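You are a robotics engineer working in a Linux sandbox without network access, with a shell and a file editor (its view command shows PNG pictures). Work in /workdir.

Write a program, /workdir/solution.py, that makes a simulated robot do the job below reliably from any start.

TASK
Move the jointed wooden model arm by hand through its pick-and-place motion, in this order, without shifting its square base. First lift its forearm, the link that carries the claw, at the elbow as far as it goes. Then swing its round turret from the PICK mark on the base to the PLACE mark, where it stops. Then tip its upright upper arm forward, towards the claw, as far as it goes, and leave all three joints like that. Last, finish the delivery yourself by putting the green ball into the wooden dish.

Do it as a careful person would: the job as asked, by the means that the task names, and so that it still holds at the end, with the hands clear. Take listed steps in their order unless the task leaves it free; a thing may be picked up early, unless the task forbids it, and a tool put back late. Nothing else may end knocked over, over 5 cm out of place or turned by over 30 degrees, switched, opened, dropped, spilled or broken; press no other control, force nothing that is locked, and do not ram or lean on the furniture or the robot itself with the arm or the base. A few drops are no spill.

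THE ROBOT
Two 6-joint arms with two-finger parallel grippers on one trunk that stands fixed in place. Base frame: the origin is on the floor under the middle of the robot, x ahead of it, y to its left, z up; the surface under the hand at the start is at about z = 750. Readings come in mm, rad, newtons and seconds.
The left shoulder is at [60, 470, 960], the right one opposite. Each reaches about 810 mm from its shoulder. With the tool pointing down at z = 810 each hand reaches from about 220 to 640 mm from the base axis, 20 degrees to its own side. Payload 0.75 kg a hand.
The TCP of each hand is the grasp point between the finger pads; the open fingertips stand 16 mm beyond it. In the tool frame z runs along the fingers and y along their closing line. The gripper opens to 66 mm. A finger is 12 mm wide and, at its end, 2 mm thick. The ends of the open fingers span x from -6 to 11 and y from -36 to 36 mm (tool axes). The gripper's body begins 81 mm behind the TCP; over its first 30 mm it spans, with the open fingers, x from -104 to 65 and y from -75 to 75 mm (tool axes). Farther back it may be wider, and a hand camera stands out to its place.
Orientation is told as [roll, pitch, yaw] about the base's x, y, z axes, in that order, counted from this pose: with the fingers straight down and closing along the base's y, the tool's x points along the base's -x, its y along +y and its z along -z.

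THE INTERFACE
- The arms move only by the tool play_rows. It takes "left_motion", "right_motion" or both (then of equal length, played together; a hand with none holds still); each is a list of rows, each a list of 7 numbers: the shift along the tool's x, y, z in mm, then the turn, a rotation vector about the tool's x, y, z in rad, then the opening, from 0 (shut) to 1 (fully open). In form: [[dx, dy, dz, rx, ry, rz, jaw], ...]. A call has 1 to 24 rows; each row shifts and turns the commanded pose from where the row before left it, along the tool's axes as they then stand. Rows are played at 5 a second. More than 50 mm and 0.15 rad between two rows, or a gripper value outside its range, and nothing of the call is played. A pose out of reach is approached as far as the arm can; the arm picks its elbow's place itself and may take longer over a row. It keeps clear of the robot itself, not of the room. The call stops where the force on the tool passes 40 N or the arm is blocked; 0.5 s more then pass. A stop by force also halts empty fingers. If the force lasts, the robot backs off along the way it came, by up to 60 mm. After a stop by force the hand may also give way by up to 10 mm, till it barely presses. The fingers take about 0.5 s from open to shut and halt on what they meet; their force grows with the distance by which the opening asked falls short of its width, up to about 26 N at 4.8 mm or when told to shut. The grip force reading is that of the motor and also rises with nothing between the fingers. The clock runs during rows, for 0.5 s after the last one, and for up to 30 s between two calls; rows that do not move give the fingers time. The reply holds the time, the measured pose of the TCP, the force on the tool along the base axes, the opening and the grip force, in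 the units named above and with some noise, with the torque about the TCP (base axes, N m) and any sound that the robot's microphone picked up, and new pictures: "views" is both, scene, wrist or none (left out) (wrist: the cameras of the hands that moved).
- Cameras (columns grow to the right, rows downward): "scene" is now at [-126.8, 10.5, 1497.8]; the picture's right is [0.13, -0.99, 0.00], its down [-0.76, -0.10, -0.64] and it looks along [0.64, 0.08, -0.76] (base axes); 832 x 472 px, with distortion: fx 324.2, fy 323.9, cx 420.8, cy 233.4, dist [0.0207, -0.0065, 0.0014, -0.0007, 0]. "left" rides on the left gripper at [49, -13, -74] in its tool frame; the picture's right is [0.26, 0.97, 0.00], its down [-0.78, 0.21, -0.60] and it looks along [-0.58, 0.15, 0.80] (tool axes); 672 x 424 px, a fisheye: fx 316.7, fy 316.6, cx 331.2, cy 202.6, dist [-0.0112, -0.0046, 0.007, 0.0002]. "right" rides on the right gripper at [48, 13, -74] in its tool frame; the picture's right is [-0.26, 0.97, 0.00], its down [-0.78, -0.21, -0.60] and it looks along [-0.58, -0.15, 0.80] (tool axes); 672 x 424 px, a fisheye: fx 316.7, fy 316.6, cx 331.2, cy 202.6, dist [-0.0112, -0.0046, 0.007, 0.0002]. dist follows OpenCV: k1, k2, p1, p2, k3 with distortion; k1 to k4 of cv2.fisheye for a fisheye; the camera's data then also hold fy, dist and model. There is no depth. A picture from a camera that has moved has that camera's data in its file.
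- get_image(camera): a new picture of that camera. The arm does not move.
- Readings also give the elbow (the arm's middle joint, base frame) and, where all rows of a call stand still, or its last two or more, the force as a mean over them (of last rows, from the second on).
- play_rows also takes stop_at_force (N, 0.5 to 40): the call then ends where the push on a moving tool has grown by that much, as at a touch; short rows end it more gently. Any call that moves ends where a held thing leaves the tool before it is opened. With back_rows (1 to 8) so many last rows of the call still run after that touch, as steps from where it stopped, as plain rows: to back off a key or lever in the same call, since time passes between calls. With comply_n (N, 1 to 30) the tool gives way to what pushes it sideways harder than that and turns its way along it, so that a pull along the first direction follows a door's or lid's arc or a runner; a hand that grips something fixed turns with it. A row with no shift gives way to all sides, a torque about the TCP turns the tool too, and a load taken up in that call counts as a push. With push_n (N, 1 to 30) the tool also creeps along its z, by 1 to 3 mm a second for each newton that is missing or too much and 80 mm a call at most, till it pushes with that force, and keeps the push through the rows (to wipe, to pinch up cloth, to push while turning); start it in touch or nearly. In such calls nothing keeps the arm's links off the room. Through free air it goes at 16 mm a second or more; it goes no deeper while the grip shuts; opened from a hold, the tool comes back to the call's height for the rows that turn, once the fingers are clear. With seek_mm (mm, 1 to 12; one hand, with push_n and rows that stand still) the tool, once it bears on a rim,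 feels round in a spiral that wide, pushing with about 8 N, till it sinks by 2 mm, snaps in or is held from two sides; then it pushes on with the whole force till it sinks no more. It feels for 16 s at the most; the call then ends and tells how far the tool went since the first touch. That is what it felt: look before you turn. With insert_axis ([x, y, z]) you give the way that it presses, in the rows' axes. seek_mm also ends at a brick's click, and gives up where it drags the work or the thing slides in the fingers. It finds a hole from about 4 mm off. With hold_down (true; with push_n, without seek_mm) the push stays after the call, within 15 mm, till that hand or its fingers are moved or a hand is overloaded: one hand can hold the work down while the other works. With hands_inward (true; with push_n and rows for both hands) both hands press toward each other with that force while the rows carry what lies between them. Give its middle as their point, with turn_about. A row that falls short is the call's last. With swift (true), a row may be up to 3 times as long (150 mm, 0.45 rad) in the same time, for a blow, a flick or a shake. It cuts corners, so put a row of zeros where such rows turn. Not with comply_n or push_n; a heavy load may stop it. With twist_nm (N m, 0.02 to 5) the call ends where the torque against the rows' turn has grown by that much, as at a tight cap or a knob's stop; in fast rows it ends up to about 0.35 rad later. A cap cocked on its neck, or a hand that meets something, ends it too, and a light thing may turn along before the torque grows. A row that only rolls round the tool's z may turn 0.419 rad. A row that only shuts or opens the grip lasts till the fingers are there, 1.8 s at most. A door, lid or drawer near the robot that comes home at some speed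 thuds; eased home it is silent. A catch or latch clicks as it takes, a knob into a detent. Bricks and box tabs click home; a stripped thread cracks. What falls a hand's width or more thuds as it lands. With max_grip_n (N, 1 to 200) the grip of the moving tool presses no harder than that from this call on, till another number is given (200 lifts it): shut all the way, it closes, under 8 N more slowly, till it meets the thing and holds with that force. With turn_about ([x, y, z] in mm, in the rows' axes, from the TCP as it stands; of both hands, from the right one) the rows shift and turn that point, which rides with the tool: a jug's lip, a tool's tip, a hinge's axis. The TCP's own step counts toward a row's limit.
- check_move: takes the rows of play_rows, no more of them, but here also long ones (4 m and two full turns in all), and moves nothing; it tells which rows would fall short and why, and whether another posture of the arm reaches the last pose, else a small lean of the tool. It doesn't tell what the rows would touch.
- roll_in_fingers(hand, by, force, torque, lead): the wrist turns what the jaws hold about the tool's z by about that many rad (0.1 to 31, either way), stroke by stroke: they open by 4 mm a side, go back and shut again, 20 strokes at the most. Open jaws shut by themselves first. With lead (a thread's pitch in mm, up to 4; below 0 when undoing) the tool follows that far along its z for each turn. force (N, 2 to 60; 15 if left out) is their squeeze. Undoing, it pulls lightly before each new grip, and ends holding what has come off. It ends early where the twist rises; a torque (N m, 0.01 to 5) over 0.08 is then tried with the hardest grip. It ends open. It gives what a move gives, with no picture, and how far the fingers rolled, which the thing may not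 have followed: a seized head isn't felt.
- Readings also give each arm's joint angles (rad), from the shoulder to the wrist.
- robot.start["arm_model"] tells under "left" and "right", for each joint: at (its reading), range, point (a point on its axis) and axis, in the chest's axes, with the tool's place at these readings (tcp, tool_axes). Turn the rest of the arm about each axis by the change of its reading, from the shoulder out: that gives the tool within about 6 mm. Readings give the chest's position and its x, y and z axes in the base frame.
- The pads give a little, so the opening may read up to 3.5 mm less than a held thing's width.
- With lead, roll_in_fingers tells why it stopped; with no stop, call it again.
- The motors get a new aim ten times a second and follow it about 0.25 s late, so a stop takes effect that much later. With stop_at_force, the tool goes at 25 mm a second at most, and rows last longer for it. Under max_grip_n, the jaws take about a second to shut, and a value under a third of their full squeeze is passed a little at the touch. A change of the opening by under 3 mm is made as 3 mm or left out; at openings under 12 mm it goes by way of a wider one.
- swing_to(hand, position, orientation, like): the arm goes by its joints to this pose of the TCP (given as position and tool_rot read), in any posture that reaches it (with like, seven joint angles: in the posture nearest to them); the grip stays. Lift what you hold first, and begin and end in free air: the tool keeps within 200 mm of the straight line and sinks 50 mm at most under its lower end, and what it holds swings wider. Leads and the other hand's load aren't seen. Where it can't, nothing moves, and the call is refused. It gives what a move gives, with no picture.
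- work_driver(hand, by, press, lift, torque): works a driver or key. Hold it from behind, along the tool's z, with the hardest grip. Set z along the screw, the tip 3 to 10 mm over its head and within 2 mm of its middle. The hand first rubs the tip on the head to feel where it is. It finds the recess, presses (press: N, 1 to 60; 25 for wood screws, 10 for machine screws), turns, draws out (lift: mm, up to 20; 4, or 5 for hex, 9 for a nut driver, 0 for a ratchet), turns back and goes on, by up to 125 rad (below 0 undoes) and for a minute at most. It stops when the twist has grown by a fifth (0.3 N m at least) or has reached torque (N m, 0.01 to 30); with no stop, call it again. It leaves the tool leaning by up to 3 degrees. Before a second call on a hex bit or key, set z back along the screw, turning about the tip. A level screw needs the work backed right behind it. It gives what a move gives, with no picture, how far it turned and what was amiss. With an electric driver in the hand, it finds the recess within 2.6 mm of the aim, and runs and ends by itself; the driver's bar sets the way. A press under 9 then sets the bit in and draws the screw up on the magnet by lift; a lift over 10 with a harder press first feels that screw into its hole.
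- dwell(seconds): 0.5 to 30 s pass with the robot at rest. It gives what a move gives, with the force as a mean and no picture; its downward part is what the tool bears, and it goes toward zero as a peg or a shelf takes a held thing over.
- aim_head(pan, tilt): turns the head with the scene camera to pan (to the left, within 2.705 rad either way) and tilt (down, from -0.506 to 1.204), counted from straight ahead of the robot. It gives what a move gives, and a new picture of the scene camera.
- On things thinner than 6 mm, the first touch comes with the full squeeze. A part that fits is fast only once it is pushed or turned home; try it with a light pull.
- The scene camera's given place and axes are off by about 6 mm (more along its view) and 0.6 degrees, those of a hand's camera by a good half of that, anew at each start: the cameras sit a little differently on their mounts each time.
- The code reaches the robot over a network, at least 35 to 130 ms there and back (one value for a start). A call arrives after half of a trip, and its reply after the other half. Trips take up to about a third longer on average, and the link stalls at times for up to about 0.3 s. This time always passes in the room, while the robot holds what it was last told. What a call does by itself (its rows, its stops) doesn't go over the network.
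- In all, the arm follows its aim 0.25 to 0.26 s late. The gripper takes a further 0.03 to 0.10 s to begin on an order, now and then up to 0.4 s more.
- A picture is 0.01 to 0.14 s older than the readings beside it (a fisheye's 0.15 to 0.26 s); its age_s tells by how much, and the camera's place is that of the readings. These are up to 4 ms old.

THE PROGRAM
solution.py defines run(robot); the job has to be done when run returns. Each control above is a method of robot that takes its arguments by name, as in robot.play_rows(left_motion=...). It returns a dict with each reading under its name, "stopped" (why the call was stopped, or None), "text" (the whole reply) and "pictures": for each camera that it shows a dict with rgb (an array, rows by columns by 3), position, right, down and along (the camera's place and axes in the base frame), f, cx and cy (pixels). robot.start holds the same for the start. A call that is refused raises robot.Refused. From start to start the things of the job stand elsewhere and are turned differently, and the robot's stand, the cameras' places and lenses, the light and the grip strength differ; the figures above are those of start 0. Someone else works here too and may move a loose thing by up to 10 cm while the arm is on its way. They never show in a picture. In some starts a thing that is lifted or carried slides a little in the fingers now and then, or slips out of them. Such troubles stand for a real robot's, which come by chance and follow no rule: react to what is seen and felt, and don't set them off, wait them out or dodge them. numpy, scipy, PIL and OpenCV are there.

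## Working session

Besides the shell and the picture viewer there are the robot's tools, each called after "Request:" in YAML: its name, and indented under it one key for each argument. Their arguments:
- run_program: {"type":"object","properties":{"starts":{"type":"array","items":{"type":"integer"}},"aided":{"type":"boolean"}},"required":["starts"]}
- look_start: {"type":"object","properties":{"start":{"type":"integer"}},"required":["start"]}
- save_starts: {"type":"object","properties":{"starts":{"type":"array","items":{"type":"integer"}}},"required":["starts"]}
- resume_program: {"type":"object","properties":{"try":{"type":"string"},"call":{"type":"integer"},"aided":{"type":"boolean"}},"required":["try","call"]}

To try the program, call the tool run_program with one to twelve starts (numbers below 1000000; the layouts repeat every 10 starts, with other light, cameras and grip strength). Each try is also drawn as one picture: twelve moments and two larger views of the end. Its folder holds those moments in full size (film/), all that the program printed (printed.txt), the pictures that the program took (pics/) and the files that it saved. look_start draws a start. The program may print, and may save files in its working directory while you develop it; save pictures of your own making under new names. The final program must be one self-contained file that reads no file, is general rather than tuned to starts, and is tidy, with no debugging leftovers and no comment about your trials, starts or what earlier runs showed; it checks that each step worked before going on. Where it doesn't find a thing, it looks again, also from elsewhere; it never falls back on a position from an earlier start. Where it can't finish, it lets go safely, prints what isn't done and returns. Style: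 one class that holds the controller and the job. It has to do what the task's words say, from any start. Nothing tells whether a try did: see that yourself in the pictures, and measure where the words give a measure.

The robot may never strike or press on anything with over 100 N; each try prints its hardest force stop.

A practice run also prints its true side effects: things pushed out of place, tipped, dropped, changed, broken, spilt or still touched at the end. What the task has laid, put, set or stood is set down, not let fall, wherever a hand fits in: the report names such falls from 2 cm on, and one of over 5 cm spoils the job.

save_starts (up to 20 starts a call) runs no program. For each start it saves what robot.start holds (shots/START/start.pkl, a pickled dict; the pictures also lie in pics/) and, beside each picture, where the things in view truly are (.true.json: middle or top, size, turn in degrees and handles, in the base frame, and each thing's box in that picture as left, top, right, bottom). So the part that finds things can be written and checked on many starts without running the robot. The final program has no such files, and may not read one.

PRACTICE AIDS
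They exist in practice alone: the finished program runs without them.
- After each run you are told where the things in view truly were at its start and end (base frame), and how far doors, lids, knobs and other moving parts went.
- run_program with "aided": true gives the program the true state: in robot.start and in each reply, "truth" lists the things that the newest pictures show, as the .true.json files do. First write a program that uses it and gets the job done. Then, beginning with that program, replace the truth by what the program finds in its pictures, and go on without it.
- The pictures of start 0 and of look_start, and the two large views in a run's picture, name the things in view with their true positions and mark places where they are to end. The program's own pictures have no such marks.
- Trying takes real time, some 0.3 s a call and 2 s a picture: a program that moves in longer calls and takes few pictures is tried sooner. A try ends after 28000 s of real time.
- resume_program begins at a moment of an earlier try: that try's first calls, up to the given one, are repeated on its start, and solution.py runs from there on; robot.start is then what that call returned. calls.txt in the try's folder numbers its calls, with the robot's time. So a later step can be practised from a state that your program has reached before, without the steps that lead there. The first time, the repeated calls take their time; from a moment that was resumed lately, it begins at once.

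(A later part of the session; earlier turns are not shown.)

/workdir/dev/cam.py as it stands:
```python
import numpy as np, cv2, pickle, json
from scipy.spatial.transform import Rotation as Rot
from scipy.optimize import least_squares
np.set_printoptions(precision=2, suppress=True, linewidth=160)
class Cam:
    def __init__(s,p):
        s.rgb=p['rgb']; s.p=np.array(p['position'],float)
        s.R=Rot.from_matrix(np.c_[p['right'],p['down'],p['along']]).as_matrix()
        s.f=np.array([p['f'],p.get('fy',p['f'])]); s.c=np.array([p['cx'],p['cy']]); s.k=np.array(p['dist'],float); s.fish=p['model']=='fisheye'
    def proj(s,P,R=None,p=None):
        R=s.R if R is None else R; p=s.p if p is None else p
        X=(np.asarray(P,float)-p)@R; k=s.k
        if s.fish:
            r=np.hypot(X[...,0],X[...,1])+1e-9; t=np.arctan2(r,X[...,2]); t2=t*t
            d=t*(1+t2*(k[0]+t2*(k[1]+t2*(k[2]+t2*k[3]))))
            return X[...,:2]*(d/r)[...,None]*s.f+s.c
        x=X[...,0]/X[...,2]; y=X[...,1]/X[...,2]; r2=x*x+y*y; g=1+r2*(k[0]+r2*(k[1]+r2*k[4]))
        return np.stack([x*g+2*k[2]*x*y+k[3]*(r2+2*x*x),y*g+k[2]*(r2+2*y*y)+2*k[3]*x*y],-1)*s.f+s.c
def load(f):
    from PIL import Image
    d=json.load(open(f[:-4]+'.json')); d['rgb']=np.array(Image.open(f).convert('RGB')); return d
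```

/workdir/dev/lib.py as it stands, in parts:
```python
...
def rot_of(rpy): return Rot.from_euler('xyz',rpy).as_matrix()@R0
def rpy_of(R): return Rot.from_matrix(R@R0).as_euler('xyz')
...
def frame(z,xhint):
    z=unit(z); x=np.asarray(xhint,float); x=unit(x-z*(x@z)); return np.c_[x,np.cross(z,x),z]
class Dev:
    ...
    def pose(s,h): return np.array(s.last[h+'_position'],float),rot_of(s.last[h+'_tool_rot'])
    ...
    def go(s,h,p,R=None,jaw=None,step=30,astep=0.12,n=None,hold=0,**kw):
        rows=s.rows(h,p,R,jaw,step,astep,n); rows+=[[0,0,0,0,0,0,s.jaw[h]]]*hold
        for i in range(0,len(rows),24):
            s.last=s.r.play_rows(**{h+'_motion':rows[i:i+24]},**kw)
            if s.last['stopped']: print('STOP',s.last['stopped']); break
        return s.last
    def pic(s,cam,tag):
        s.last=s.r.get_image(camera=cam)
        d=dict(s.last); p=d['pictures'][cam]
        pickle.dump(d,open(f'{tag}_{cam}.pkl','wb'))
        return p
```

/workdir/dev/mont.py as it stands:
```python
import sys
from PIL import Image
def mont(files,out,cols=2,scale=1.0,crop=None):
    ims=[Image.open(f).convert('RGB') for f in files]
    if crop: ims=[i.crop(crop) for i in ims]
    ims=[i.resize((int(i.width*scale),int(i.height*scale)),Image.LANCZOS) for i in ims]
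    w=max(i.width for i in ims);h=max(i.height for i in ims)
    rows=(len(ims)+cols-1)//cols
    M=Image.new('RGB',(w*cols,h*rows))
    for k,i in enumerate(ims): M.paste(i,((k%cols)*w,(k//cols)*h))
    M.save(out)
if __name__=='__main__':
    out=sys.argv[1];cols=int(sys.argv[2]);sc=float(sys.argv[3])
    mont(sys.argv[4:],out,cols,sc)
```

View /workdir/view/a.png

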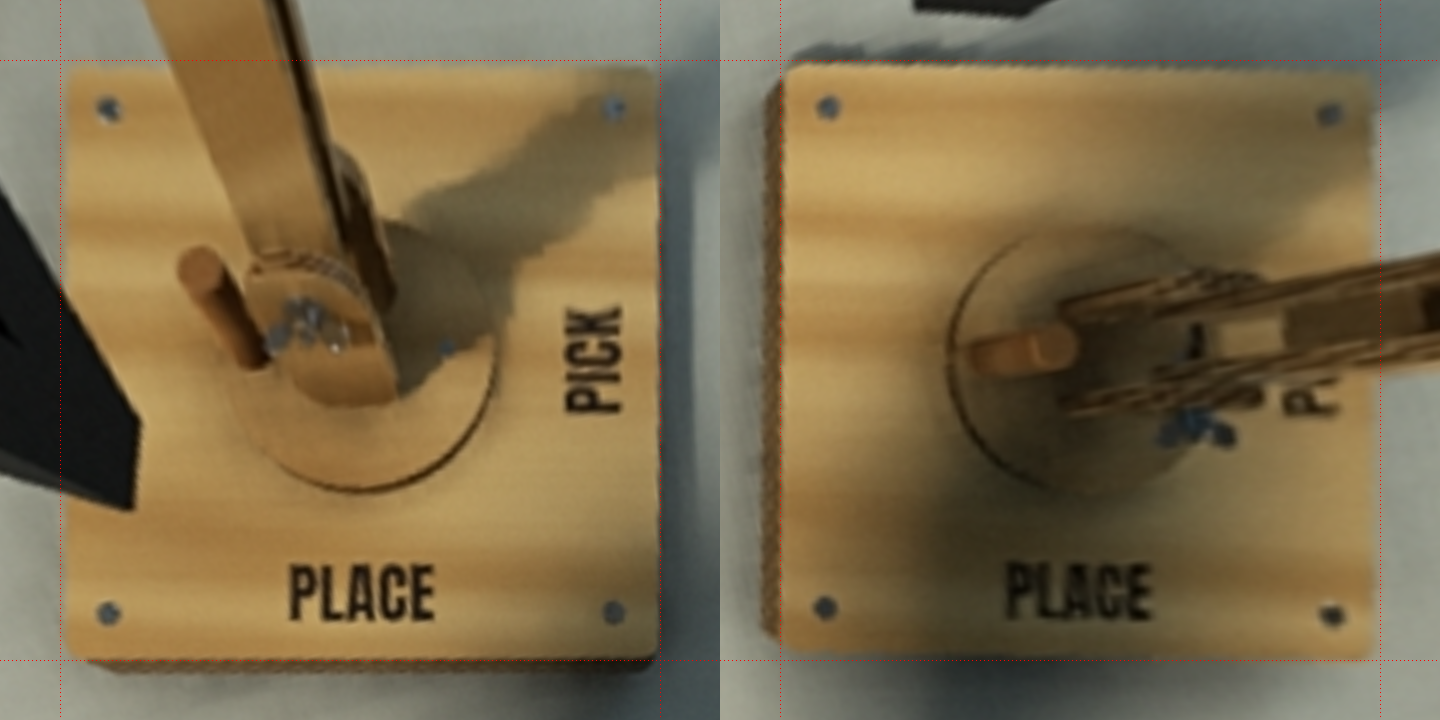

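```bash
cd /workdir; cat > dev/g2.py <<'E'
import sys; sys.path.insert(0,'dev')
from cam import *
from PIL import Image, ImageDraw
P='runs/002_start4/pics/'
Rm=Rot.from_euler('z',-90,degrees=True).as_matrix(); B=np.array([540,160,750.])
S={'011':[(380,685-551),(584,727-551),(521,878-551),(355,858-551)],
'020':[(321,131),(607,188),(513,344),(315,318)],
'013':[(1308-873,719-551),(1492-873,755-551),None,(1273-873,882-551)],
'032':[(333,1377-1102),(347,1238-1102),(522,1275-1102),(476,1406-1102)]}
EL={'013':(1433-873,961-551),'011':(490,938-551),'020':(430,517)}
def cam(k):
    c=Cam(load(P+k+'_left.png')); a=85
    W=[B+w for w,u in zip(np.array([[-a,-a,24],[-a,a,24],[a,a,24],[a,-a,24]]),S[k]) if u]; uv=[u for u in S[k] if u]
    if k in EL: W.append(np.array([521,150,939.3])); uv.append(EL[k])
    uv=(np.array(uv)+.5)/1.3-.5
    f=lambda x:(c.proj(W,Rot.from_rotvec(x[:3]).as_matrix()@c.R,c.p+x[3:]*100)-uv).ravel()
    r=least_squares(f,np.zeros(6)); print(k,np.degrees(r.x[:3]),r.x[3:]*100,np.abs(r.fun).max())
    c.R=Rot.from_rotvec(r.x[:3]).as_matrix()@c.R; c.p=c.p+r.x[3:]*100
    return c
def side(c,y,x0,x1,z0,z1,s=4):
    X,Z=np.meshgrid(np.arange(x0,x1,1/s),np.arange(z1,z0,-1/s))
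    m=c.proj(np.stack([X,0*X+y,Z],-1)@Rm.T+B).astype(np.float32)
    im=cv2.remap(c.rgb,m[...,0],m[...,1],cv2.INTER_CUBIC); im=(255*(im/255.)**.7).astype(np.uint8)
    I=Image.fromarray(im); D=ImageDraw.Draw(I)
    for x in range(x0,x1,10):
        for z in range(z0,z1,10): D.point(((x-x0)*s,(z1-z)*s),fill=(255,0,0)); D.point(((x-x0)*s+1,(z1-z)*s),fill=(255,0,0))
    for x in range(x0,x1,20): D.text(((x-x0)*s,0),str(x),fill=(255,0,0))
    for z in range(z0,z1,20): D.text((0,(z1-z)*s-5),str(z),fill=(255,0,0))
    return I
if __name__=='__main__':
    a=side(cam('020'),-11,-60,60,20,220); b=side(cam('013'),-4.5,-20,260,130,250); c=side(cam('011'),-4.5,-20,260,160,240)
    M=Image.new('RGB',(480+1120,800)); M.paste(a,(0,0)); M.paste(b,(480,0)); M.paste(c,(480,480)); M.save('view/a.png')
E
python3 dev/g2.py
```

```text
020 [ 2.49  2.16 -2.44] [1.17 7.21 4.1 ] 1.0113412561097164
013 [ 4.51  2.73 -3.35] [ -6.33  11.62 -11.55] 0.8906976642389282
011 [ 1.63  0.96 -2.85] [-0.53  1.85  8.51] 1.0036203957213843
```

View /workdir/view/a.png

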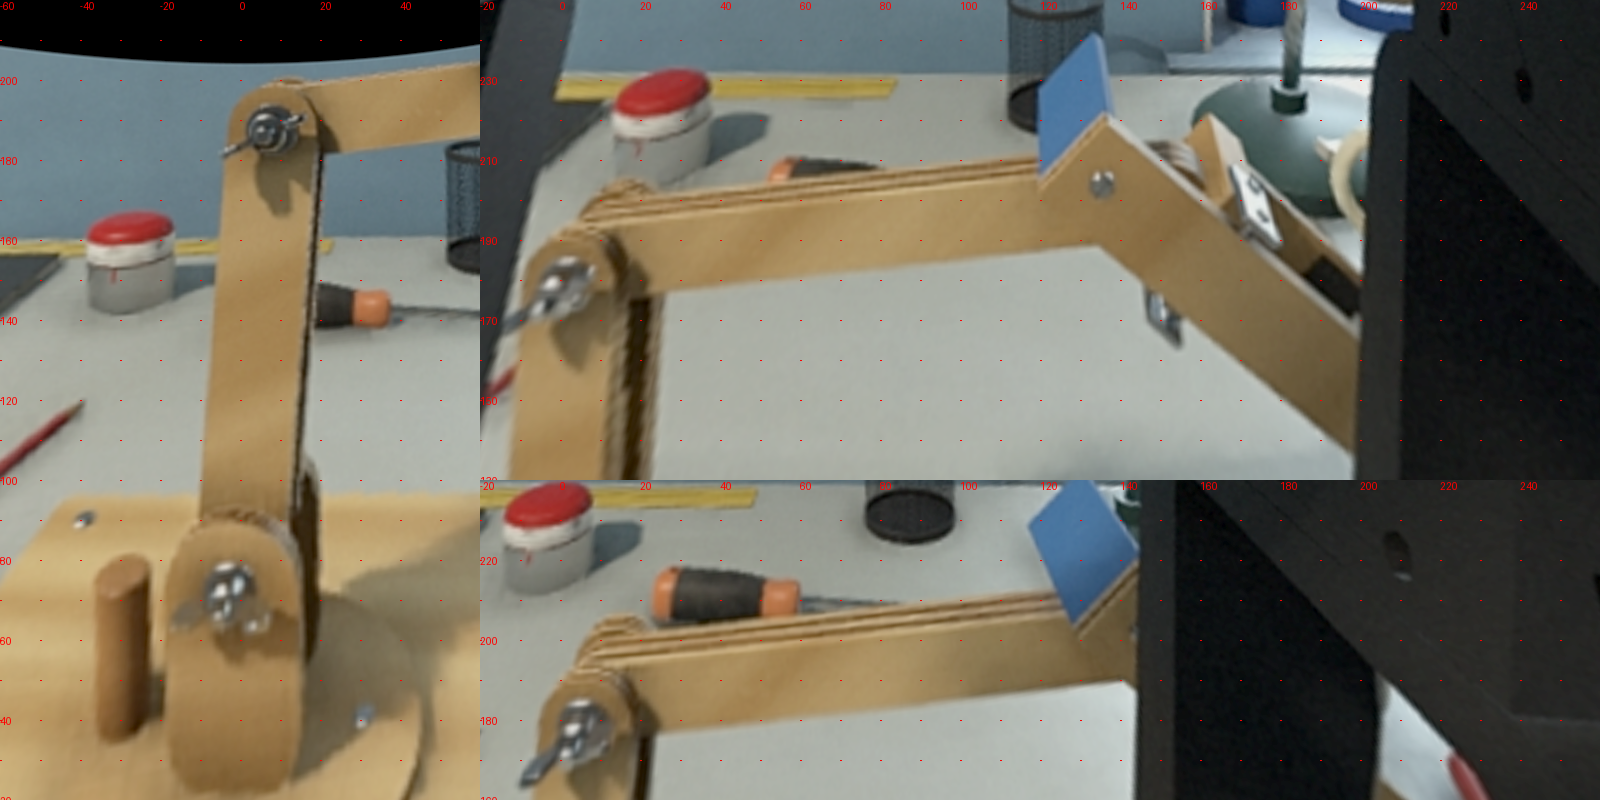

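```bash
cd /workdir; cat >> dev/lib.py <<'E'
class Kin:
    IDX=[0,1,3,4,5,6]
    def __init__(s,start,h):
        m=start['arm_model'][h]; C=np.array(start['chest axes']).T; c=np.array(start['chest position'])
        s.q0=np.array(m['at'])[s.IDX]; s.rng=np.array(m['range'])[s.IDX]
        s.pt=np.array(m['point'])[s.IDX]@C.T+c; s.ax=np.array(m['axis'])[s.IDX]@C.T; s.ax/=np.linalg.norm(s.ax,axis=1)[:,None]
        s.tcp=C@m['tcp']+c; s.Rt=Rot.from_matrix(C@np.array(m['tool_axes']).T).as_matrix()
    def fk(s,q,jac=False):
        R=np.eye(3); t=np.zeros(3); A=[];P=[]
        Rs=Rot.from_rotvec(s.ax*(np.asarray(q)-s.q0)[:,None]).as_matrix()
        for i in range(6):
            A.append(R@s.ax[i]); P.append(R@s.pt[i]+t)
            t=t+R@(s.pt[i]-Rs[i]@s.pt[i]); R=R@Rs[i]
        p=R@s.tcp+t
        if jac:
            A=np.array(A);P=np.array(P)
            return p,R@s.Rt,np.r_[np.cross(A,p-P).T,A.T],P
        return p,R@s.Rt
    def ik(s,p,R,q):
        q=np.array(q,float)
        for i in range(60):
            p1,R1,J,_=s.fk(q,True)
            e=np.r_[p-p1,200*Rot.from_matrix(R@R1.T).as_rotvec()]; J[3:]*=200
            if np.linalg.norm(e)<1e-3: break
            d=np.linalg.solve(J.T@J+4*np.eye(6),J.T@e); q=q+d*min(1,0.3/np.abs(d).max())
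        return q,np.linalg.norm(e)
def joints(l,h): return np.array(l[h+'_joint angles'])[Kin.IDX]
E
cat > dev/e2.py <<'E'
def run(robot):
    d=Dev(robot); h='left'; K=Kin(robot.start,h); np.set_printoptions(precision=3)
    log=[]
    def rec(tag):
        l=d.last; q=joints(l,h); qc,e=K.ik(*d.cmd[h],q)
        log.append((tag,d.cmd[h],{k:v for k,v in l.items() if k not in('pictures','text','truth')},qc))
        print(tag,np.round((qc-q)*1000),np.round(d.cmd[h][0]-d.pose(h)[0],1),l[h+'_wrist_force'],l['stopped'])
    rec('start')
    R=frame((1,0,0),(0,-1,0)); p=np.array([460,70,950.])
    d.go(h,(330,150,1050),frame((0.5,0,-1),(0,-1,0))); rec('a'); print(joints(d.last,h))
    d.go(h,(400,100,1000),R); rec('b'); print(joints(d.last,h))
    d.go(h,p,R,hold=2); rec('c'); print(joints(d.last,h))
    d.pic(h,'c')
    for i in range(3):
        d.last=robot.dwell(seconds=2); rec('dwell')
    qc,_=K.ik(*d.cmd[h],joints(d.last,h))
    for j in range(6):
        for s in [1]*5+[-1]*10+[1]*5:
            qc[j]+=s*0.008
            d.go(h,*K.fk(qc)); rec(f'j{j}{s:+d}')
    d.pic(h,'d')
    d.go(h,p,frame((1,0,0),(0,0,1))); rec('e'); d.pic(h,'e'); print(joints(d.last,h))
    d.go(h,p,frame((1,0,0),(0,1,0))); rec('f'); d.pic(h,'f'); print(joints(d.last,h))
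    pickle.dump(log,open('log.pkl','wb'))
E
cat dev/lib.py dev/e2.py > solution.py
python3 - <<'E'
import sys; sys.path.insert(0,'dev')
from lib import *
st=pickle.load(open('shots/4/start.pkl','rb')); K=Kin(st,'left')
for k in range(13):
    l=pickle.load(open(f'runs/002_start4/v{k}_left.pkl','rb'))
    p,R=K.fk(joints(l,'left')); print(p-l['left_position'],np.degrees(Rot.from_matrix(R@rot_of(l['left_tool_rot']).T).as_rotvec()))
q=K.q0
np.set_printoptions(precision=2)
def path(a,b,q):
    for t in np.linspace(0,1,8):
        R=a[1]@Rot.from_rotvec(t*Rot.from_matrix(a[1].T@b[1]).as_rotvec()).as_matrix()
        q,e=K.ik(np.array(a[0])*(1-t)+t*np.array(b[0]),R,q); print(q,round(e,1))
    return q
W=[K.fk(q),((330,150,1050),frame((0.5,0,-1),(0,-1,0))),((400,100,1000),frame((1,0,0),(0,-1,0))),((460,70,950),frame((1,0,0),(0,-1,0))),((460,70,950),frame((1,0,0),(0,0,1))),((460,70,950),frame((1,0,0),(0,1,0)))]
for a,b in zip(W,W[1:]): q=path(a,b,q); print()
E
```

```text
Traceback (most recent call last):
  File "<stdin>", line 6, in <module>
  File "/workdir/dev/lib.py", line 68, in joints
    def joints(l,h): return np.array(l[h+'_joint angles'])[Kin.IDX]
                                     ~^^^^^^^^^^^^^^^^^^^
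KeyError: 'left_joint angles'
```

```bash
cd /workdir; python3 - <<'E'
import sys; sys.path.insert(0,'dev')
from lib import *
l=pickle.load(open(f'runs/002_start4/v1_left.pkl','rb')); print(l.keys(), l['text'], len(l['truth']), l['truth'][:2] if isinstance(l['truth'],list) else l['truth'])
st=pickle.load(open('shots/4/start.pkl','rb')); K=Kin(st,'left')
import re
for line in open('runs/002_start4/printed.txt'):
    m=re.match(r'v\d+ left.* p \[(.*?)\].*rpy \[(.*?)\].* q \[(.*?)\]',line)
    if m:
        p0=np.array(m[1].split(),float); q=np.array(m[3].split(','),float)[Kin.IDX]
        p,R=K.fk(q); print(p-p0,np.degrees(rpy_of(R))-np.array(m[2].split(),float))
q=K.q0
np.set_printoptions(precision=2)
def path(a,b,q):
    for t in np.linspace(0,1,6):
        R=a[1]@Rot.from_rotvec(t*Rot.from_matrix(a[1].T@b[1]).as_rotvec()).as_matrix()
        q,e=K.ik(np.array(a[0])*(1-t)+t*np.array(b[0]),R,q); print(q,round(e,1))
    return q
W=[K.fk(q),((330,150,1050),frame((0.5,0,-1),(0,-1,0))),((400,100,1000),frame((1,0,0),(0,-1,0))),((460,70,950),frame((1,0,0),(0,-1,0))),((460,70,950),frame((1,0,0),(0,0,1))),((460,70,950),frame((1,0,0),(0,1,0)))]
for a,b in zip(W,W[1:]): q=path(a,b,q); print()
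E
```

```text
dict_keys(['stopped', 'text', 'taken', 'truth', 'pictures']) taken 16 [{'name': 'wooden forearm', 'centre': [543.0, 46.0, 946.0], 'handles': [[540.0, 79.0, 948.0]], 'moves': 'turns', 'axis': [-1.0, 0.0, 0.0], 'pivot': [540.0, 150.0, 939.0], 'now': 21.9, 'shut_open': [0.0, 50.0]}, {'name': 'wooden turret', 'centre': [540.0, 163.0, 791.0], 'handles': [[540.0, 194.0, 806.0]], 'moves': 'turns', 'axis': [0.0, 0.0, -1.0], 'pivot': [540.0, 160.0, 777.0], 'now': 0.0, 'shut_open': [0.0, 90.0]}]
[ 0.1  0.3 -0.2] [ 0. -0.  0.]
[ 0.3 -0.1  0.6] [-0.  -0.1 -0. ]
[-0.4 -0.4 -0.2] [ 0.1  0.  -0.1]
[ 0.1 -0.2 -0.5] [ 0.1 -0.   0. ]
[-0.2 -0.5 -0.4] [-0.  0.  0.]
[ 0.2  0.2 -0.7] [ 0.1 -0.  -0. ]
[-0.1 -0.5 -0.1] [-0.  -0.  -0.1]
[ 0.1  0.2 -0.6] [0.1 0.  0.1]
[-0.5 -0.7 -0.9] [-0.1  0.  -0.1]
[-0.3 -0.3 -0.7] [-0.2  0.  -0.1]
[ 0.2  0.5 -0.1] [0.1 0.  0.1]
[0.1 0.2 0.2] [ 0.1 -0.   0. ]
[ 0.2  0.2 -0.2] [ 0.  -0.   0.1]
[ 0.86 -0.01  1.4  -0.    1.76  0.86] 0.0
[ 0.87 -0.04  1.48 -0.02  1.61  1.18] 0.0
[ 0.91 -0.06  1.55 -0.08  1.46  1.53] 0.0
[ 0.95 -0.05  1.61 -0.18  1.35  1.9 ] 0.0
[ 1.01 -0.03  1.64 -0.3   1.28  2.3 ] 0.0
[ 1.06  0.03  1.64 -0.42  1.26  2.71] 0.0

[ 1.06  0.03  1.64 -0.42  1.26  2.71] 0.0
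[ 1.13  0.04  1.74 -0.68  1.13  2.92] 0.0
[ 1.18  0.09  1.83 -0.99  1.06  3.19] 0.0
[ 1.21  0.17  1.89 -1.31  1.07  3.48] 0.0
[ 1.22  0.28  1.92 -1.59  1.16  3.74] 0.0
[ 1.21  0.43  1.91 -1.83  1.31  3.94] 0.0

[ 1.21  0.43  1.91 -1.83  1.31  3.94] 0.0
[ 1.19  0.48  1.87 -1.85  1.3   3.95] 0.0
[ 1.16  0.52  1.82 -1.86  1.28  3.96] 0.0
[ 1.14  0.57  1.78 -1.88  1.27  3.96] 0.0
[ 1.12  0.62  1.73 -1.89  1.26  3.97] 0.0
[ 1.11  0.67  1.68 -1.91  1.24  3.97] 0.0

[ 1.11  0.67  1.68 -1.91  1.24  3.97] 0.0
[ 1.11  0.67  1.68 -1.91  1.24  4.28] 0.0
[ 1.11  0.67  1.68 -1.91  1.24  4.6 ] 0.0
[ 1.11  0.67  1.68 -1.91  1.24  4.91] 0.0
[ 1.11  0.67  1.68 -1.91  1.24  5.22] 0.0
[ 1.11  0.67  1.68 -1.91  1.24  5.54] 0.0

[ 1.11  0.67  1.68 -1.91  1.24  5.54] 0.0
[ 1.11  0.67  1.68 -1.91  1.24  5.85] 0.0
[ 1.11  0.67  1.68 -1.91  1.24  6.17] 0.0
[ 1.11  0.67  1.68 -1.91  1.24  6.48] 0.0
[ 1.11  0.67  1.68 -1.91  1.24  6.79] 0.0
[ 1.11  0.67  1.68 -1.91  1.24  7.11] 0.0
```

```bash
cd /workdir; python3 - <<'E'
s=open('dev/lib.py').read()
s=s.replace("""        s.last=s.r.get_image(camera=cam)
        d=dict(s.last); p=d['pictures'][cam]
""","""        d=dict(s.last); d.update(s.r.get_image(camera=cam)); p=d['pictures'][cam]; s.truth=d.get('truth')
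""")
open('dev/lib.py','w').write(s)
s=open('dev/e2.py').read()
s=s.replace("frame((1,0,0),(0,1,0))); rec('f')","FF); rec('f')").replace("(0,-1,0)","(0,1,0)").replace("FF","frame((1,0,0),(0,0,-1))")
s=s.replace("    d.go(h,p,frame((1,0,0),(0,0,-1)))","    d.go(h,p,R); d.go(h,p,frame((1,0,0),(0,0,-1)))")
s=s.replace("    pickle.dump(log","    d.go(h,p,frame((1,0,0),(0,-1,0))); rec('g'); d.pic(h,'g'); print(joints(d.last,h))\n    pickle.dump(log")
open('dev/e2.py','w').write(s)
E
cat dev/lib.py dev/e2.py > solution.py
```

```text
(no output)
```

Request:
run_program:
  starts: [4]
  aided: true

```text
start 4: the program ran to its end; ended at 122 s after 135 calls; force stops 0; side effects: none; picture: runs/003_start4/film.png
truly, at the start (base frame, mm): wooden forearm middle [543.0, 46.0, 946.0], turned to 21.9 degrees (shut 0.0, open 50.0); wooden turret middle [540.0, 163.0, 791.0], turned to 0.0 degrees (shut 0.0, open 90.0); wooden upper arm middle [540.0, 155.0, 884.0], turned to 25.0 degrees (shut 0.0, open 25.0); green ball middle [536.0, -43.0, 766.0], turned 37.0 degrees; wooden dish top [415.0, -101.0, 754.0], turned 56.0 degrees; upper wing nut middle [523.0, 150.0, 939.0], turned to -0.0 degrees (shut 0.0, open -180.0); cardboard chute middle [555.0, -706.0, 792.0], turned -90.0 degrees; blue claw tab middle [525.0, 3.0, 952.0], turned to -6.0 degrees (shut -6.0, open 16.0); lower wing nut middle [517.0, 160.0, 830.0], turned to 0.0 degrees (shut 0.0, open -180.0); lamp shade middle [564.0, -351.0, 1126.0], turned to -1.2 degrees (shut 0.0, open -35.0); wooden arm middle [540.0, 160.0, 762.0], turned -90.0 degrees; duct tape roll middle [682.0, -694.0, 777.0], turned -90.0 degrees; computer mouse middle [610.0, -875.0, 766.0], turned -98.0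 degrees
truly, at the end (base frame, mm): wooden forearm middle [543.0, 46.0, 946.0], turned to 21.9 degrees (shut 0.0, open 50.0); wooden turret middle [540.0, 163.0, 791.0], turned to 0.0 degrees (shut 0.0, open 90.0); wooden upper arm middle [540.0, 155.0, 884.0], turned to 25.0 degrees (shut 0.0, open 25.0); green ball middle [536.0, -43.0, 766.0], turned 37.0 degrees; wooden dish top [415.0, -101.0, 754.0], turned 56.0 degrees; upper wing nut middle [523.0, 150.0, 939.0], turned to -0.0 degrees (shut 0.0, open -180.0); blue claw tab middle [525.0, 3.0, 952.0], turned to -6.0 degrees (shut -6.0, open 16.0); lower wing nut middle [517.0, 160.0, 830.0], turned to 0.0 degrees (shut 0.0, open -180.0); wooden arm middle [540.0, 160.0, 762.0], turned -90.0 degrees; green ball seat middle [500.0, -80.0, 752.0], turned -90.0 degrees; wooden dish middle [415.0, -101.0, 765.0], turned 56.0 degrees; yellow ball middle [600.0, -80.0, 770.0], turned -90.0 degrees; yellow ball seat middle [600.0, -80.0, 752.0], turned -70.0 degrees; cardboard chute middle [555.0, -706.0, 792.0], turned -90.0 degrees; pencil middle [660.0, 320.0, 754.0], turned -10.0 degrees; kitchen scale tare button middle [549.0, 388.0, 769.0], slid to -0.0 (shut 0.0, open 2.0)
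truly, parts that move: wooden forearm turns from 0 (shut) to 50 (open) degrees: 21.9 at the start, 21.9 to 21.9 on the way, 21.9 at the end; wooden turret turns from 0 (shut) to 90 (open) degrees: 0 at the start, 0 to 0 on the way, 0 at the end; wooden upper arm turns from 0 (shut) to 25 (open) degrees: 25 at the start, 25 to 25 on the way, 25 at the end; upper wing nut turns from 0 (shut) to -180 (open) degrees: -0 at the start, -0 to -0 on the way, -0 at the end; blue claw tab turns from -6 (shut) to 16 (open) degrees: -6 at the start, -6 to -6 on the way, -6 at the end; lower wing nut turns from 0 (shut) to -180 (open) degrees: 0 at the start, 0 to 0 on the way, 0 at the end; lamp shade turns from 0 (shut) to -35 (open) degrees: -1.2 at the start, -1.2 to -1.2 on the way, -1.2 at the end; kitchen scale tare button slides from 0 (shut) to 2 (open) mm: -0 at the start, -0 to -0 on the way, -0 at the end
-1 [-1. -2.  4. -4. -9.  4.] [-0.1 -0.9 -1. ] [-3.2, 4.7, 3.1] None
j4-1 [-1. -2.  4. -4. -8.  4.] [-0.1 -0.7 -0.8] [-2.8, 4.3, 1.9] None
j4-1 [-1. -2.  4. -7. -6. 11.] [-0.  -0.7  0.2] [-1.3, 2.7, 2.1] None
j4-1 [ -2.  -2.   4.  -5. -10.   4.] [-0.1 -1.2 -0.5] [-1.4, 2.0, 2.6] None
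j4-1 [-2. -2.  4. -5. -1.  4.] [-0.2 -0.   0.7] [0.5, -1.3, 2.4] None
j4-1 [-1. -2.  4. -5. -4.  7.] [-0.4 -0.3  0.3] [-3.4, 3.9, 1.3] None
j4+1 [-1. -2.  4. -5.  4.  7.] [-0.3  0.8  1.5] [-1.4, 4.0, 2.7] None
j4+1 [-1. -2.  6. -5.  0.  7.] [-0.2  0.6  1. ] [-2.1, 6.2, 3.1] None
j4+1 [-2. -2.  6. -5.  8.  7.] [-0.   1.6  2. ] [4.5, -6.4, 0.7] None
j4+1 [-2. -2.  4. -5.  4.  6.] [0.1 1.  1.7] [0.3, 0.3, 1.2] None
j4+1 [-2. -4.  4. -5.  1.  6.] [-0.1  0.5  1.5] [-0.7, 5.9, 3.3] None
j5+1 [-2. -4.  4. -5.  1.  8.] [-0.1  0.4  1.4] [-2.2, 4.0, 2.4] None
j5+1 [-2. -4.  6. -5.  1.  9.] [-0.1  0.4  1.4] [-1.7, 3.5, 2.6] None
j5+1 [-2. -4.  6. -5.  1. 10.] [-0.1  0.5  1.4] [-0.2, -0.3, 2.0] None
j5+1 [-2. -4.  6. -5.  1. 10.] [-0.1  0.5  1.4] [0.7, 0.8, 2.1] None
j5+1 [-2. -4.  6. -5.  1. 11.] [-0.1  0.4  1.4] [-2.0, 4.2, 1.7] None
j5-1 [-2. -4.  6. -5.  0.  6.] [-0.1  0.5  1.4] [0.6, 0.9, 2.1] None
j5-1 [-2. -4.  6. -5.  0.  2.] [-0.1  0.4  1.5] [0.5, 1.5, 1.6] None
j5-1 [-2. -4.  6. -5.  0. -3.] [-0.   0.4  1.5] [0.6, 1.3, 0.7] None
j5-1 [-2. -4.  6. -5.  0.  5.] [-0.   0.4  1.5] [-0.3, 1.9, 2.6] None
j5-1 [-2. -4.  6. -5.  0. -0.] [-0.   0.4  1.6] [0.4, 1.0, 3.4] None
j5-1 [-2. -4.  6. -5.  0.  5.] [-0.   0.4  1.6] [-1.3, 3.9, 1.6] None
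j5-1 [-2. -4.  6. -5.  0. -0.] [-0.   0.4  1.5] [-2.4, 3.4, 3.3] None
j5-1 [-2. -4.  6. -5.  0.  1.] [-0.1  0.4  1.5] [-1.7, 4.0, 2.6] None
j5-1 [-2. -4.  6. -5.  0. -0.] [-0.1  0.4  1.5] [-1.6, 3.6, 1.8] None
j5-1 [-2. -4.  6. -5.  0. -3.] [-0.1  0.4  1.5] [0.0, 2.1, 2.3] None
j5+1 [-2. -4.  6. -5.  0.  9.] [-0.1  0.4  1.5] [0.2, 1.0, 1.2] None
j5+1 [-2. -4.  6. -5. -2.  8.] [-0.1  0.4  1.6] [1.0, 0.8, 1.3] None
j5+1 [-2. -4.  6. -5. -2.  9.] [-0.   0.4  1.6] [0.1, 1.0, 2.0] None
j5+1 [-2. -4.  6. -5. -2. 10.] [-0.   0.4  1.6] [0.0, 0.6, 0.6] None
j5+1 [-2. -6.  6. -5. -2. 11.] [-0.   0.3  1.6] [0.1, 1.5, 1.9] None
e [-1. -6.  6. -6. -2.  2.] [-0.1  0.2  1.8] [-1.6, 3.7, 1.2] None
[ 1.108  0.672  1.67  -1.901  1.246 -0.747]
f [-2. -7.  6. -7.  0. 11.] [-0.4  0.7  2.4] [-0.3, 0.6, 0.3] None
[ 1.108  0.672  1.67  -1.899  1.243  2.386]
g [ -2.  -6.   6. -10.   2. 910.] [-0.4  0.6  2.9] [-2.1, 4.4, -0.4] None
[ 1.108  0.672  1.67  -1.897  1.241  3.058]
```

```bash
cd /workdir; head -72 runs/003_start4/printed.txt | cut -c1-100; ls runs/003_start4/pics | tr '\n' ' '; python3 dev/mont.py view/a.png 2 1 $(ls runs/003_start4/pics/*_left.png | tail -4)
```

```text
start [-0.  1. -1.  0.  1.  1.] [0. 0. 0.] [0.0, -1.2, 0.1] None
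a [ -1. -13.   7.   0.  -8.  -6.] [-0.4  0.4  3.5] [7.2, -10.6, 4.3] None
[ 1.058  0.044  1.63  -0.422  1.269 -0.422]
b [ -3.  13.  -3. -17.   9.  10.] [ 1.6 -1.6 -1.2] [-5.4, 12.9, 3.9] None
[ 1.211  0.417  1.909 -1.81   1.304  0.787]
c [-4.  8. -6. -5. -9.  7.] [ 1.9 -1.9 -2.3] [-8.6, 13.1, 4.6] None
[ 1.11   0.658  1.682 -1.901  1.253  0.819]
dwell [-2.  6. -3. -5. -7.  7.] [ 1.2 -1.4 -2.3] [-7.1, 10.1, 4.9] None
dwell [-2.  5. -1. -5. -7.  7.] [ 0.9 -1.2 -2.3] [-5.4, 7.8, 4.1] None
dwell [-2.  5.  0. -5. -6.  7.] [ 0.7 -0.9 -2.4] [-5.5, 7.4, 4.9] None
j0+1 [ 2.  3.  0. -5. -6.  7.] [-1.5 -2.9 -2.2] [-5.0, 10.6, 3.9] None
j0+1 [ 3.  3.  2. -7. -2.  6.] [-1.6 -2.5 -1.1] [-1.9, 2.4, 3.0] None
j0+1 [ 3.  3.  2. -2. -2.  6.] [-1.8 -1.8 -2.1] [-0.4, 4.8, 3.9] None
j0+1 [ 2.  3.  2. -5. -2.  6.] [-1.5 -1.8 -1.6] [-2.5, 6.1, 2.8] None
j0+1 [ 5.  3.  2. -5.  1.  9.] [-2.1 -2.  -1. ] [-0.1, -1.5, 1.9] None
j0-1 [-2.  3.  2. -2.  1.  6.] [ 0.5  1.  -1.3] [-2.7, 5.2, 3.0] None
j0-1 [-3.  3.  2. -2.  1.  6.] [ 0.6  1.3 -1.3] [0.2, -4.6, 1.3] None
j0-1 [-4.  3.  0.  0.  1.  7.] [ 1.   1.6 -1.3] [-2.7, 3.0, 2.6] None
j0-1 [-3.  3.  0. -2.  1.  6.] [ 0.6  1.  -1.1] [0.1, -2.4, 0.6] None
j0-1 [-4.  3.  0. -4.  1.  4.] [ 1.2  0.9 -0.4] [-2.2, 2.0, 1.4] None
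j0-1 [-3.  3.  0. -2.  1.  4.] [ 1.   1.  -0.8] [-1.9, 2.0, 3.2] None
j0-1 [-3.  3. -1.  0.  1.  4.] [ 0.7  1.2 -0.9] [-2.6, 3.8, 2.8] None
j0-1 [-2.  3. -1. -2.  3.  4.] [ 0.2  0.2 -0.3] [-2.1, 0.9, 0.8] None
j0-1 [-3.  3. -1. -2.  5.  4.] [ 1.2  1.2 -0.1] [-5.7, 9.2, 4.1] None
j0-1 [-4.  3. -1.  0.  5.  4.] [ 1.1  1.4 -0.6] [-2.6, 3.5, 4.0] None
j0+1 [ 2.  3.  0. -4.  1.  7.] [-1.  -1.2 -0.4] [-3.3, 9.2, 4.5] None
j0+1 [ 2.  3.  0. -4.  1.  4.] [-0.9 -1.3 -0.5] [-2.2, 7.7, 4.5] None
j0+1 [ 3.  1.  0. -4.  1.  6.] [-1.8 -2.  -0.6] [-3.8, 10.2, 4.5] None
j0+1 [ 2.  1.  2. -4.  0.  6.] [-1.2 -1.2 -0.8] [-3.0, 8.0, 4.1] None
j0+1 [ 1.  1.  2. -4.  0.  4.] [-1.3 -0.9 -0.7] [-2.6, 8.8, 4.1] None
j1+1 [ 1.  7.  4. -5.  0.  6.] [-0.9 -0.9 -4. ] [-3.1, 9.0, 5.2] None
j1+1 [1. 8. 4. 0. 0. 4.] [-1.2 -0.2 -5.5] [-0.4, 0.8, 4.2] None
j1+1 [ 1.  9.  4. -5.  0.  7.] [-1.2 -0.9 -5.5] [-2.9, 5.4, 5.1] None
j1+1 [ 1.  7.  2. -2.  0.  4.] [-1.1 -0.3 -4.7] [-3.0, 2.8, 4.8] None
j1+1 [ 1. 10.  2. -2.  1.  7.] [-1.1 -0.3 -5.6] [-4.5, 8.1, 4.3] None
j1-1 [ 1. -2.  4. -4.  1.  9.] [-1.1 -0.6  0. ] [-3.9, 7.8, 3.9] None
j1-1 [  1. -10.   4.  -4.   1.   9.] [-1.  -0.7  4.2] [-2.7, 4.6, 0.1] None
j1-1 [  1. -18.   4.  -7.   1.  11.] [-0.9 -1.1  8.7] [-0.9, 1.2, -2.4] None
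j1-1 [  1. -26.   6.  -7.   1.  11.] [-0.7 -1.1 12.8] [0.7, 1.2, -5.2] None
j1-1 [  1. -32.   6.  -2.   1.   6.] [-0.5 -0.3 16.3] [5.1, -10.5, -8.2] None
j1-1 [  1. -38.   6.  -2.   1.   6.] [-0.6 -0.2 19. ] [3.2, -5.4, -8.5] None
j1-1 [ -1. -34.   6.  -2.   1.   6.] [-0.7  0.2 16.9] [5.4, -9.3, -8.5] None
j1-1 [ -1. -35.   6.  -4.   1.   4.] [-0.5  0.  18.2] [4.5, -9.0, -9.4] None
j1-1 [ -1. -34.   4.  -4.   1.   7.] [-0.7  0.1 17.4] [3.1, -7.2, -9.2] None
j1-1 [ -1. -35.   6.  -4.   0.   7.] [-0.6  0.4 18.3] [3.5, -6.2, -7.5] None
j1+1 [ -1. -27.   6.  -4.   0.   9.] [-0.6  0.3 13.8] [2.5, -4.0, -6.3] None
j1+1 [ -1. -19.   6.  -5.   0.   6.] [-0.6  0.2  9.4] [2.8, -3.1, -3.9] None
j1+1 [ -1. -11.   6.  -5.   0.   7.] [-0.6  0.1  5.1] [1.4, -1.9, -1.8] None
j1+1 [-1. -3.  6. -5.  0.  6.] [-0.6  0.1  0.9] [0.7, 0.5, 1.7] None
j1+1 [-1.  5.  6. -7.  0.  6.] [-0.6  0.  -3.2] [-0.4, 3.4, 3.1] None
j2+1 [-1.  5. 12. -7.  0.  6.] [-1.4  1.4 -5.4] [1.1, 0.2, 4.3] None
j2+1 [-1.  5. 10. -5.  0.  9.] [-1.1  0.9 -4.2] [1.4, -3.3, 3.2] None
j2+1 [-1.  5. 11. -2.  0.  6.] [-1.3  1.6 -4.6] [2.6, -3.4, 3.7] None
j2+1 [-1.  3. 12. -5.  0.  7.] [-1.2  1.4 -4.7] [1.7, -3.5, 2.7] None
j2+1 [-1.  3. 13. -5.  0.  6.] [-1.5  1.4 -4.7] [0.8, -0.1, 3.8] None
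j2-1 [-1.  3.  5. -9.  0. 11.] [-0.7 -0.7 -1.8] [-2.4, 6.2, 4.3] None
j2-1 [-1.  3. -3. -5.  0.  9.] [ 0.1 -1.5 -0. ] [-2.5, 6.7, 2.6] None
j2-1 [-1.  3. -4. -5.  0.  7.] [ 0.6 -1.7  0.4] [-5.2, 11.6, 2.9] None
j2-1 [-1.  3.  0. -9.  0.  9.] [-0.1 -1.4 -0.5] [-6.0, 12.8, 4.9] None
j2-1 [-1.  3. -6. -7.  0.  9.] [ 0.6 -2.2  1.5] [-4.5, 10.2, 2.3] None
j2-1 [-1.  3. -1. -7.  0.  9.] [ 0.2 -1.5 -0.2] [-5.3, 12.3, 5.3] None
j2-1 [-1.  3. -9. -5.  0.  6.] [ 0.7 -2.3  1.9] [-4.3, 8.5, 1.8] None
j2-1 [-1.  3. -3. -5.  0.  6.] [ 0.  -1.3  0.2] [-5.8, 13.4, 4.0] None
j2-1 [-1.  3. -2. -7.  0. 11.] [ 0.1 -1.3  0.4] [-5.5, 12.9, 3.6] None
j2-1 [-1.  3. -8. -7.  1.  7.] [ 0.7 -2.3  2.7] [-6.1, 10.3, 1.7] None
j2+1 [-1.  3.  2. -5.  1.  6.] [-0.2 -0.3 -0.7] [-5.4, 10.4, 4.0] None
j2+1 [-1.  1. 10. -7.  1.  6.] [-0.9  1.  -3. ] [3.1, -4.0, 2.5] None
j2+1 [-1.  1. 11. -7.  1.  6.] [-0.8  1.3 -2.9] [4.6, -3.0, 3.4] None
j2+1 [-1.  1. 12. -7.  1.  6.] [-0.9  1.2 -2.8] [3.5, -4.9, 3.6] None
j2+1 [-1.  1. 13. -7.  1.  6.] [-1.   1.4 -3.2] [3.6, -4.6, 3.3] None
j3+1 [-1.  1.  7.  1.  0.  4.] [-0.2  1.5 -2.4] [3.1, -5.7, 1.7] None
j3+1 [-1.  1.  6. -7.  0.  4.] [-0.2  0.6 -1.3] [-1.1, 1.6, 2.8] None
000_left.json 000_left.png 000_right.json 000_right.png 000_scene.json 000_scene.png 005_left.json 005_left.png 147_left.json 147_left.png 150_left.json 150_left.png 154_left.json 154_left.png 156_left.json 156_left.png 
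```

View /workdir/view/a.png

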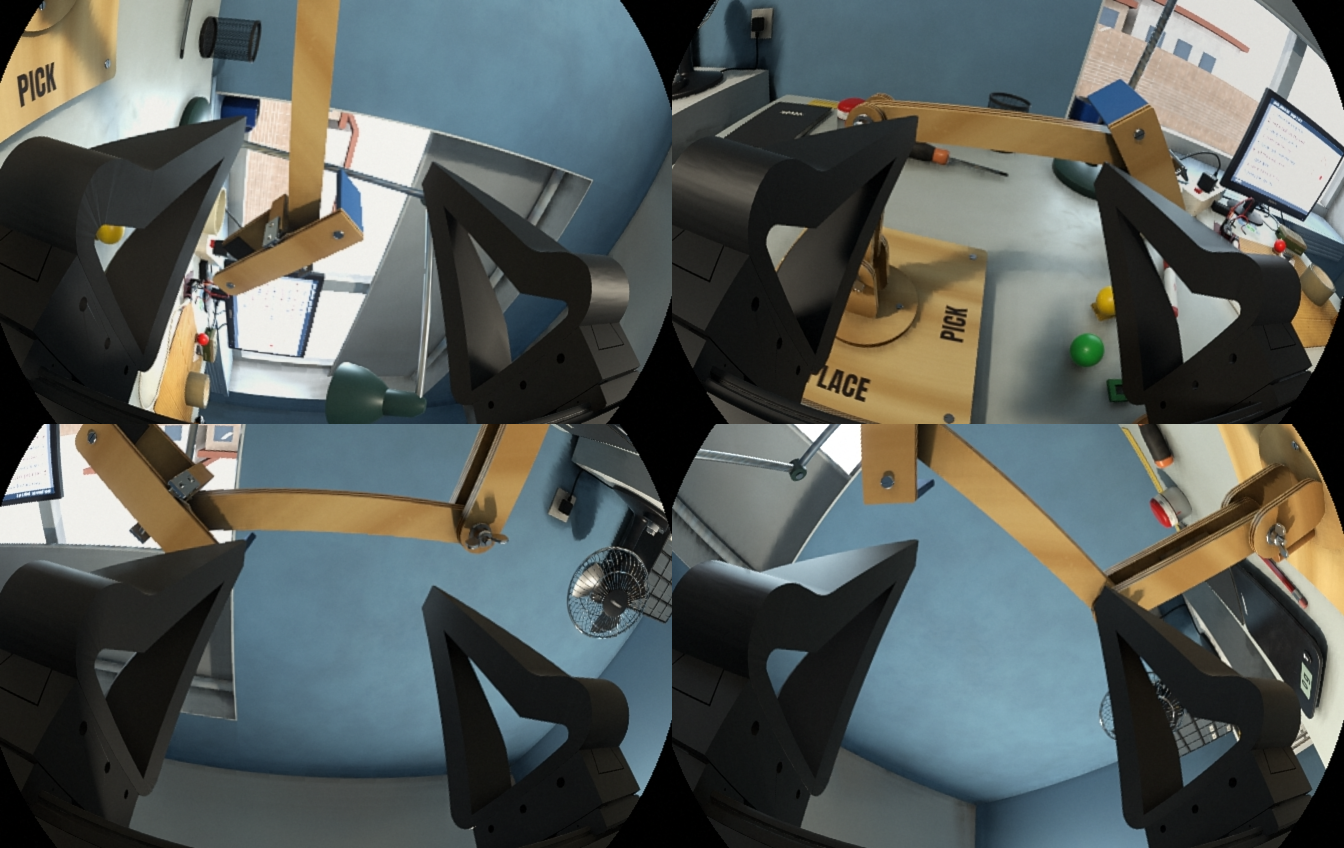

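```bash
cd /workdir; cat >> dev/lib.py <<'E'
def tr(l):
    T={t['name']:t for t in l.get('truth') or []}
    o=[T[n]['now'] if n in T else None for n in('wooden forearm','wooden turret','wooden upper arm')]
    if 'wooden turret' in T: o+=[T['wooden turret']['pivot']]
    if 'wooden forearm' in T: o+=[T['wooden forearm']['axis'],T['wooden forearm']['pivot']]
    if 'wooden arm' in T: o+=[T['wooden arm']['yaw'],T['wooden arm']['tilt']]
    return o
E
cat > dev/e3.py <<'E'
def run(robot):
    d=Dev(robot); h='left'; K=Kin(robot.start,h)
    def rec(tag):
        l=d.last; q=joints(l,h); qc,e=K.ik(*d.cmd[h],q)
        print(tag,np.round((qc-q)*1000),d.pose(h)[0],l['stopped'] or '',tr(l))
    R=frame((1,0,0),(0,1,0))
    d.go(h,(330,150,1050),frame((0.5,0,-1),(0,1,0)))
    d.go(h,(400,100,1000),R)
    d.go(h,(460,70,950),R); d.go(h,(540,70,950),R); rec('in')
    d.pic(h,'in'); d.pic('scene','in')
    E=np.array([540,150,939.])
    d.go(h,(540,70,960),R,jaw=0.6); rec('in')
    for a in np.arange(16,84,2.0):
        a=np.radians(a); b=min(a,np.radians(50))
        d.go(h,E+82*np.array([0,-np.cos(b),np.sin(b)])+82*(a-b)*np.array([0,0.57,0.82])); rec(f'a{np.degrees(a):.0f}')
    d.pic(h,'top'); d.pic('scene','top')
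    d.go(h,d.cmd[h][0]+[0,-10,-45]); rec('down')
    d.go(h,d.cmd[h][0]+[-80,0,0]); rec('out')
E
cat dev/lib.py dev/e3.py > solution.py
```

```text
(no output)
```

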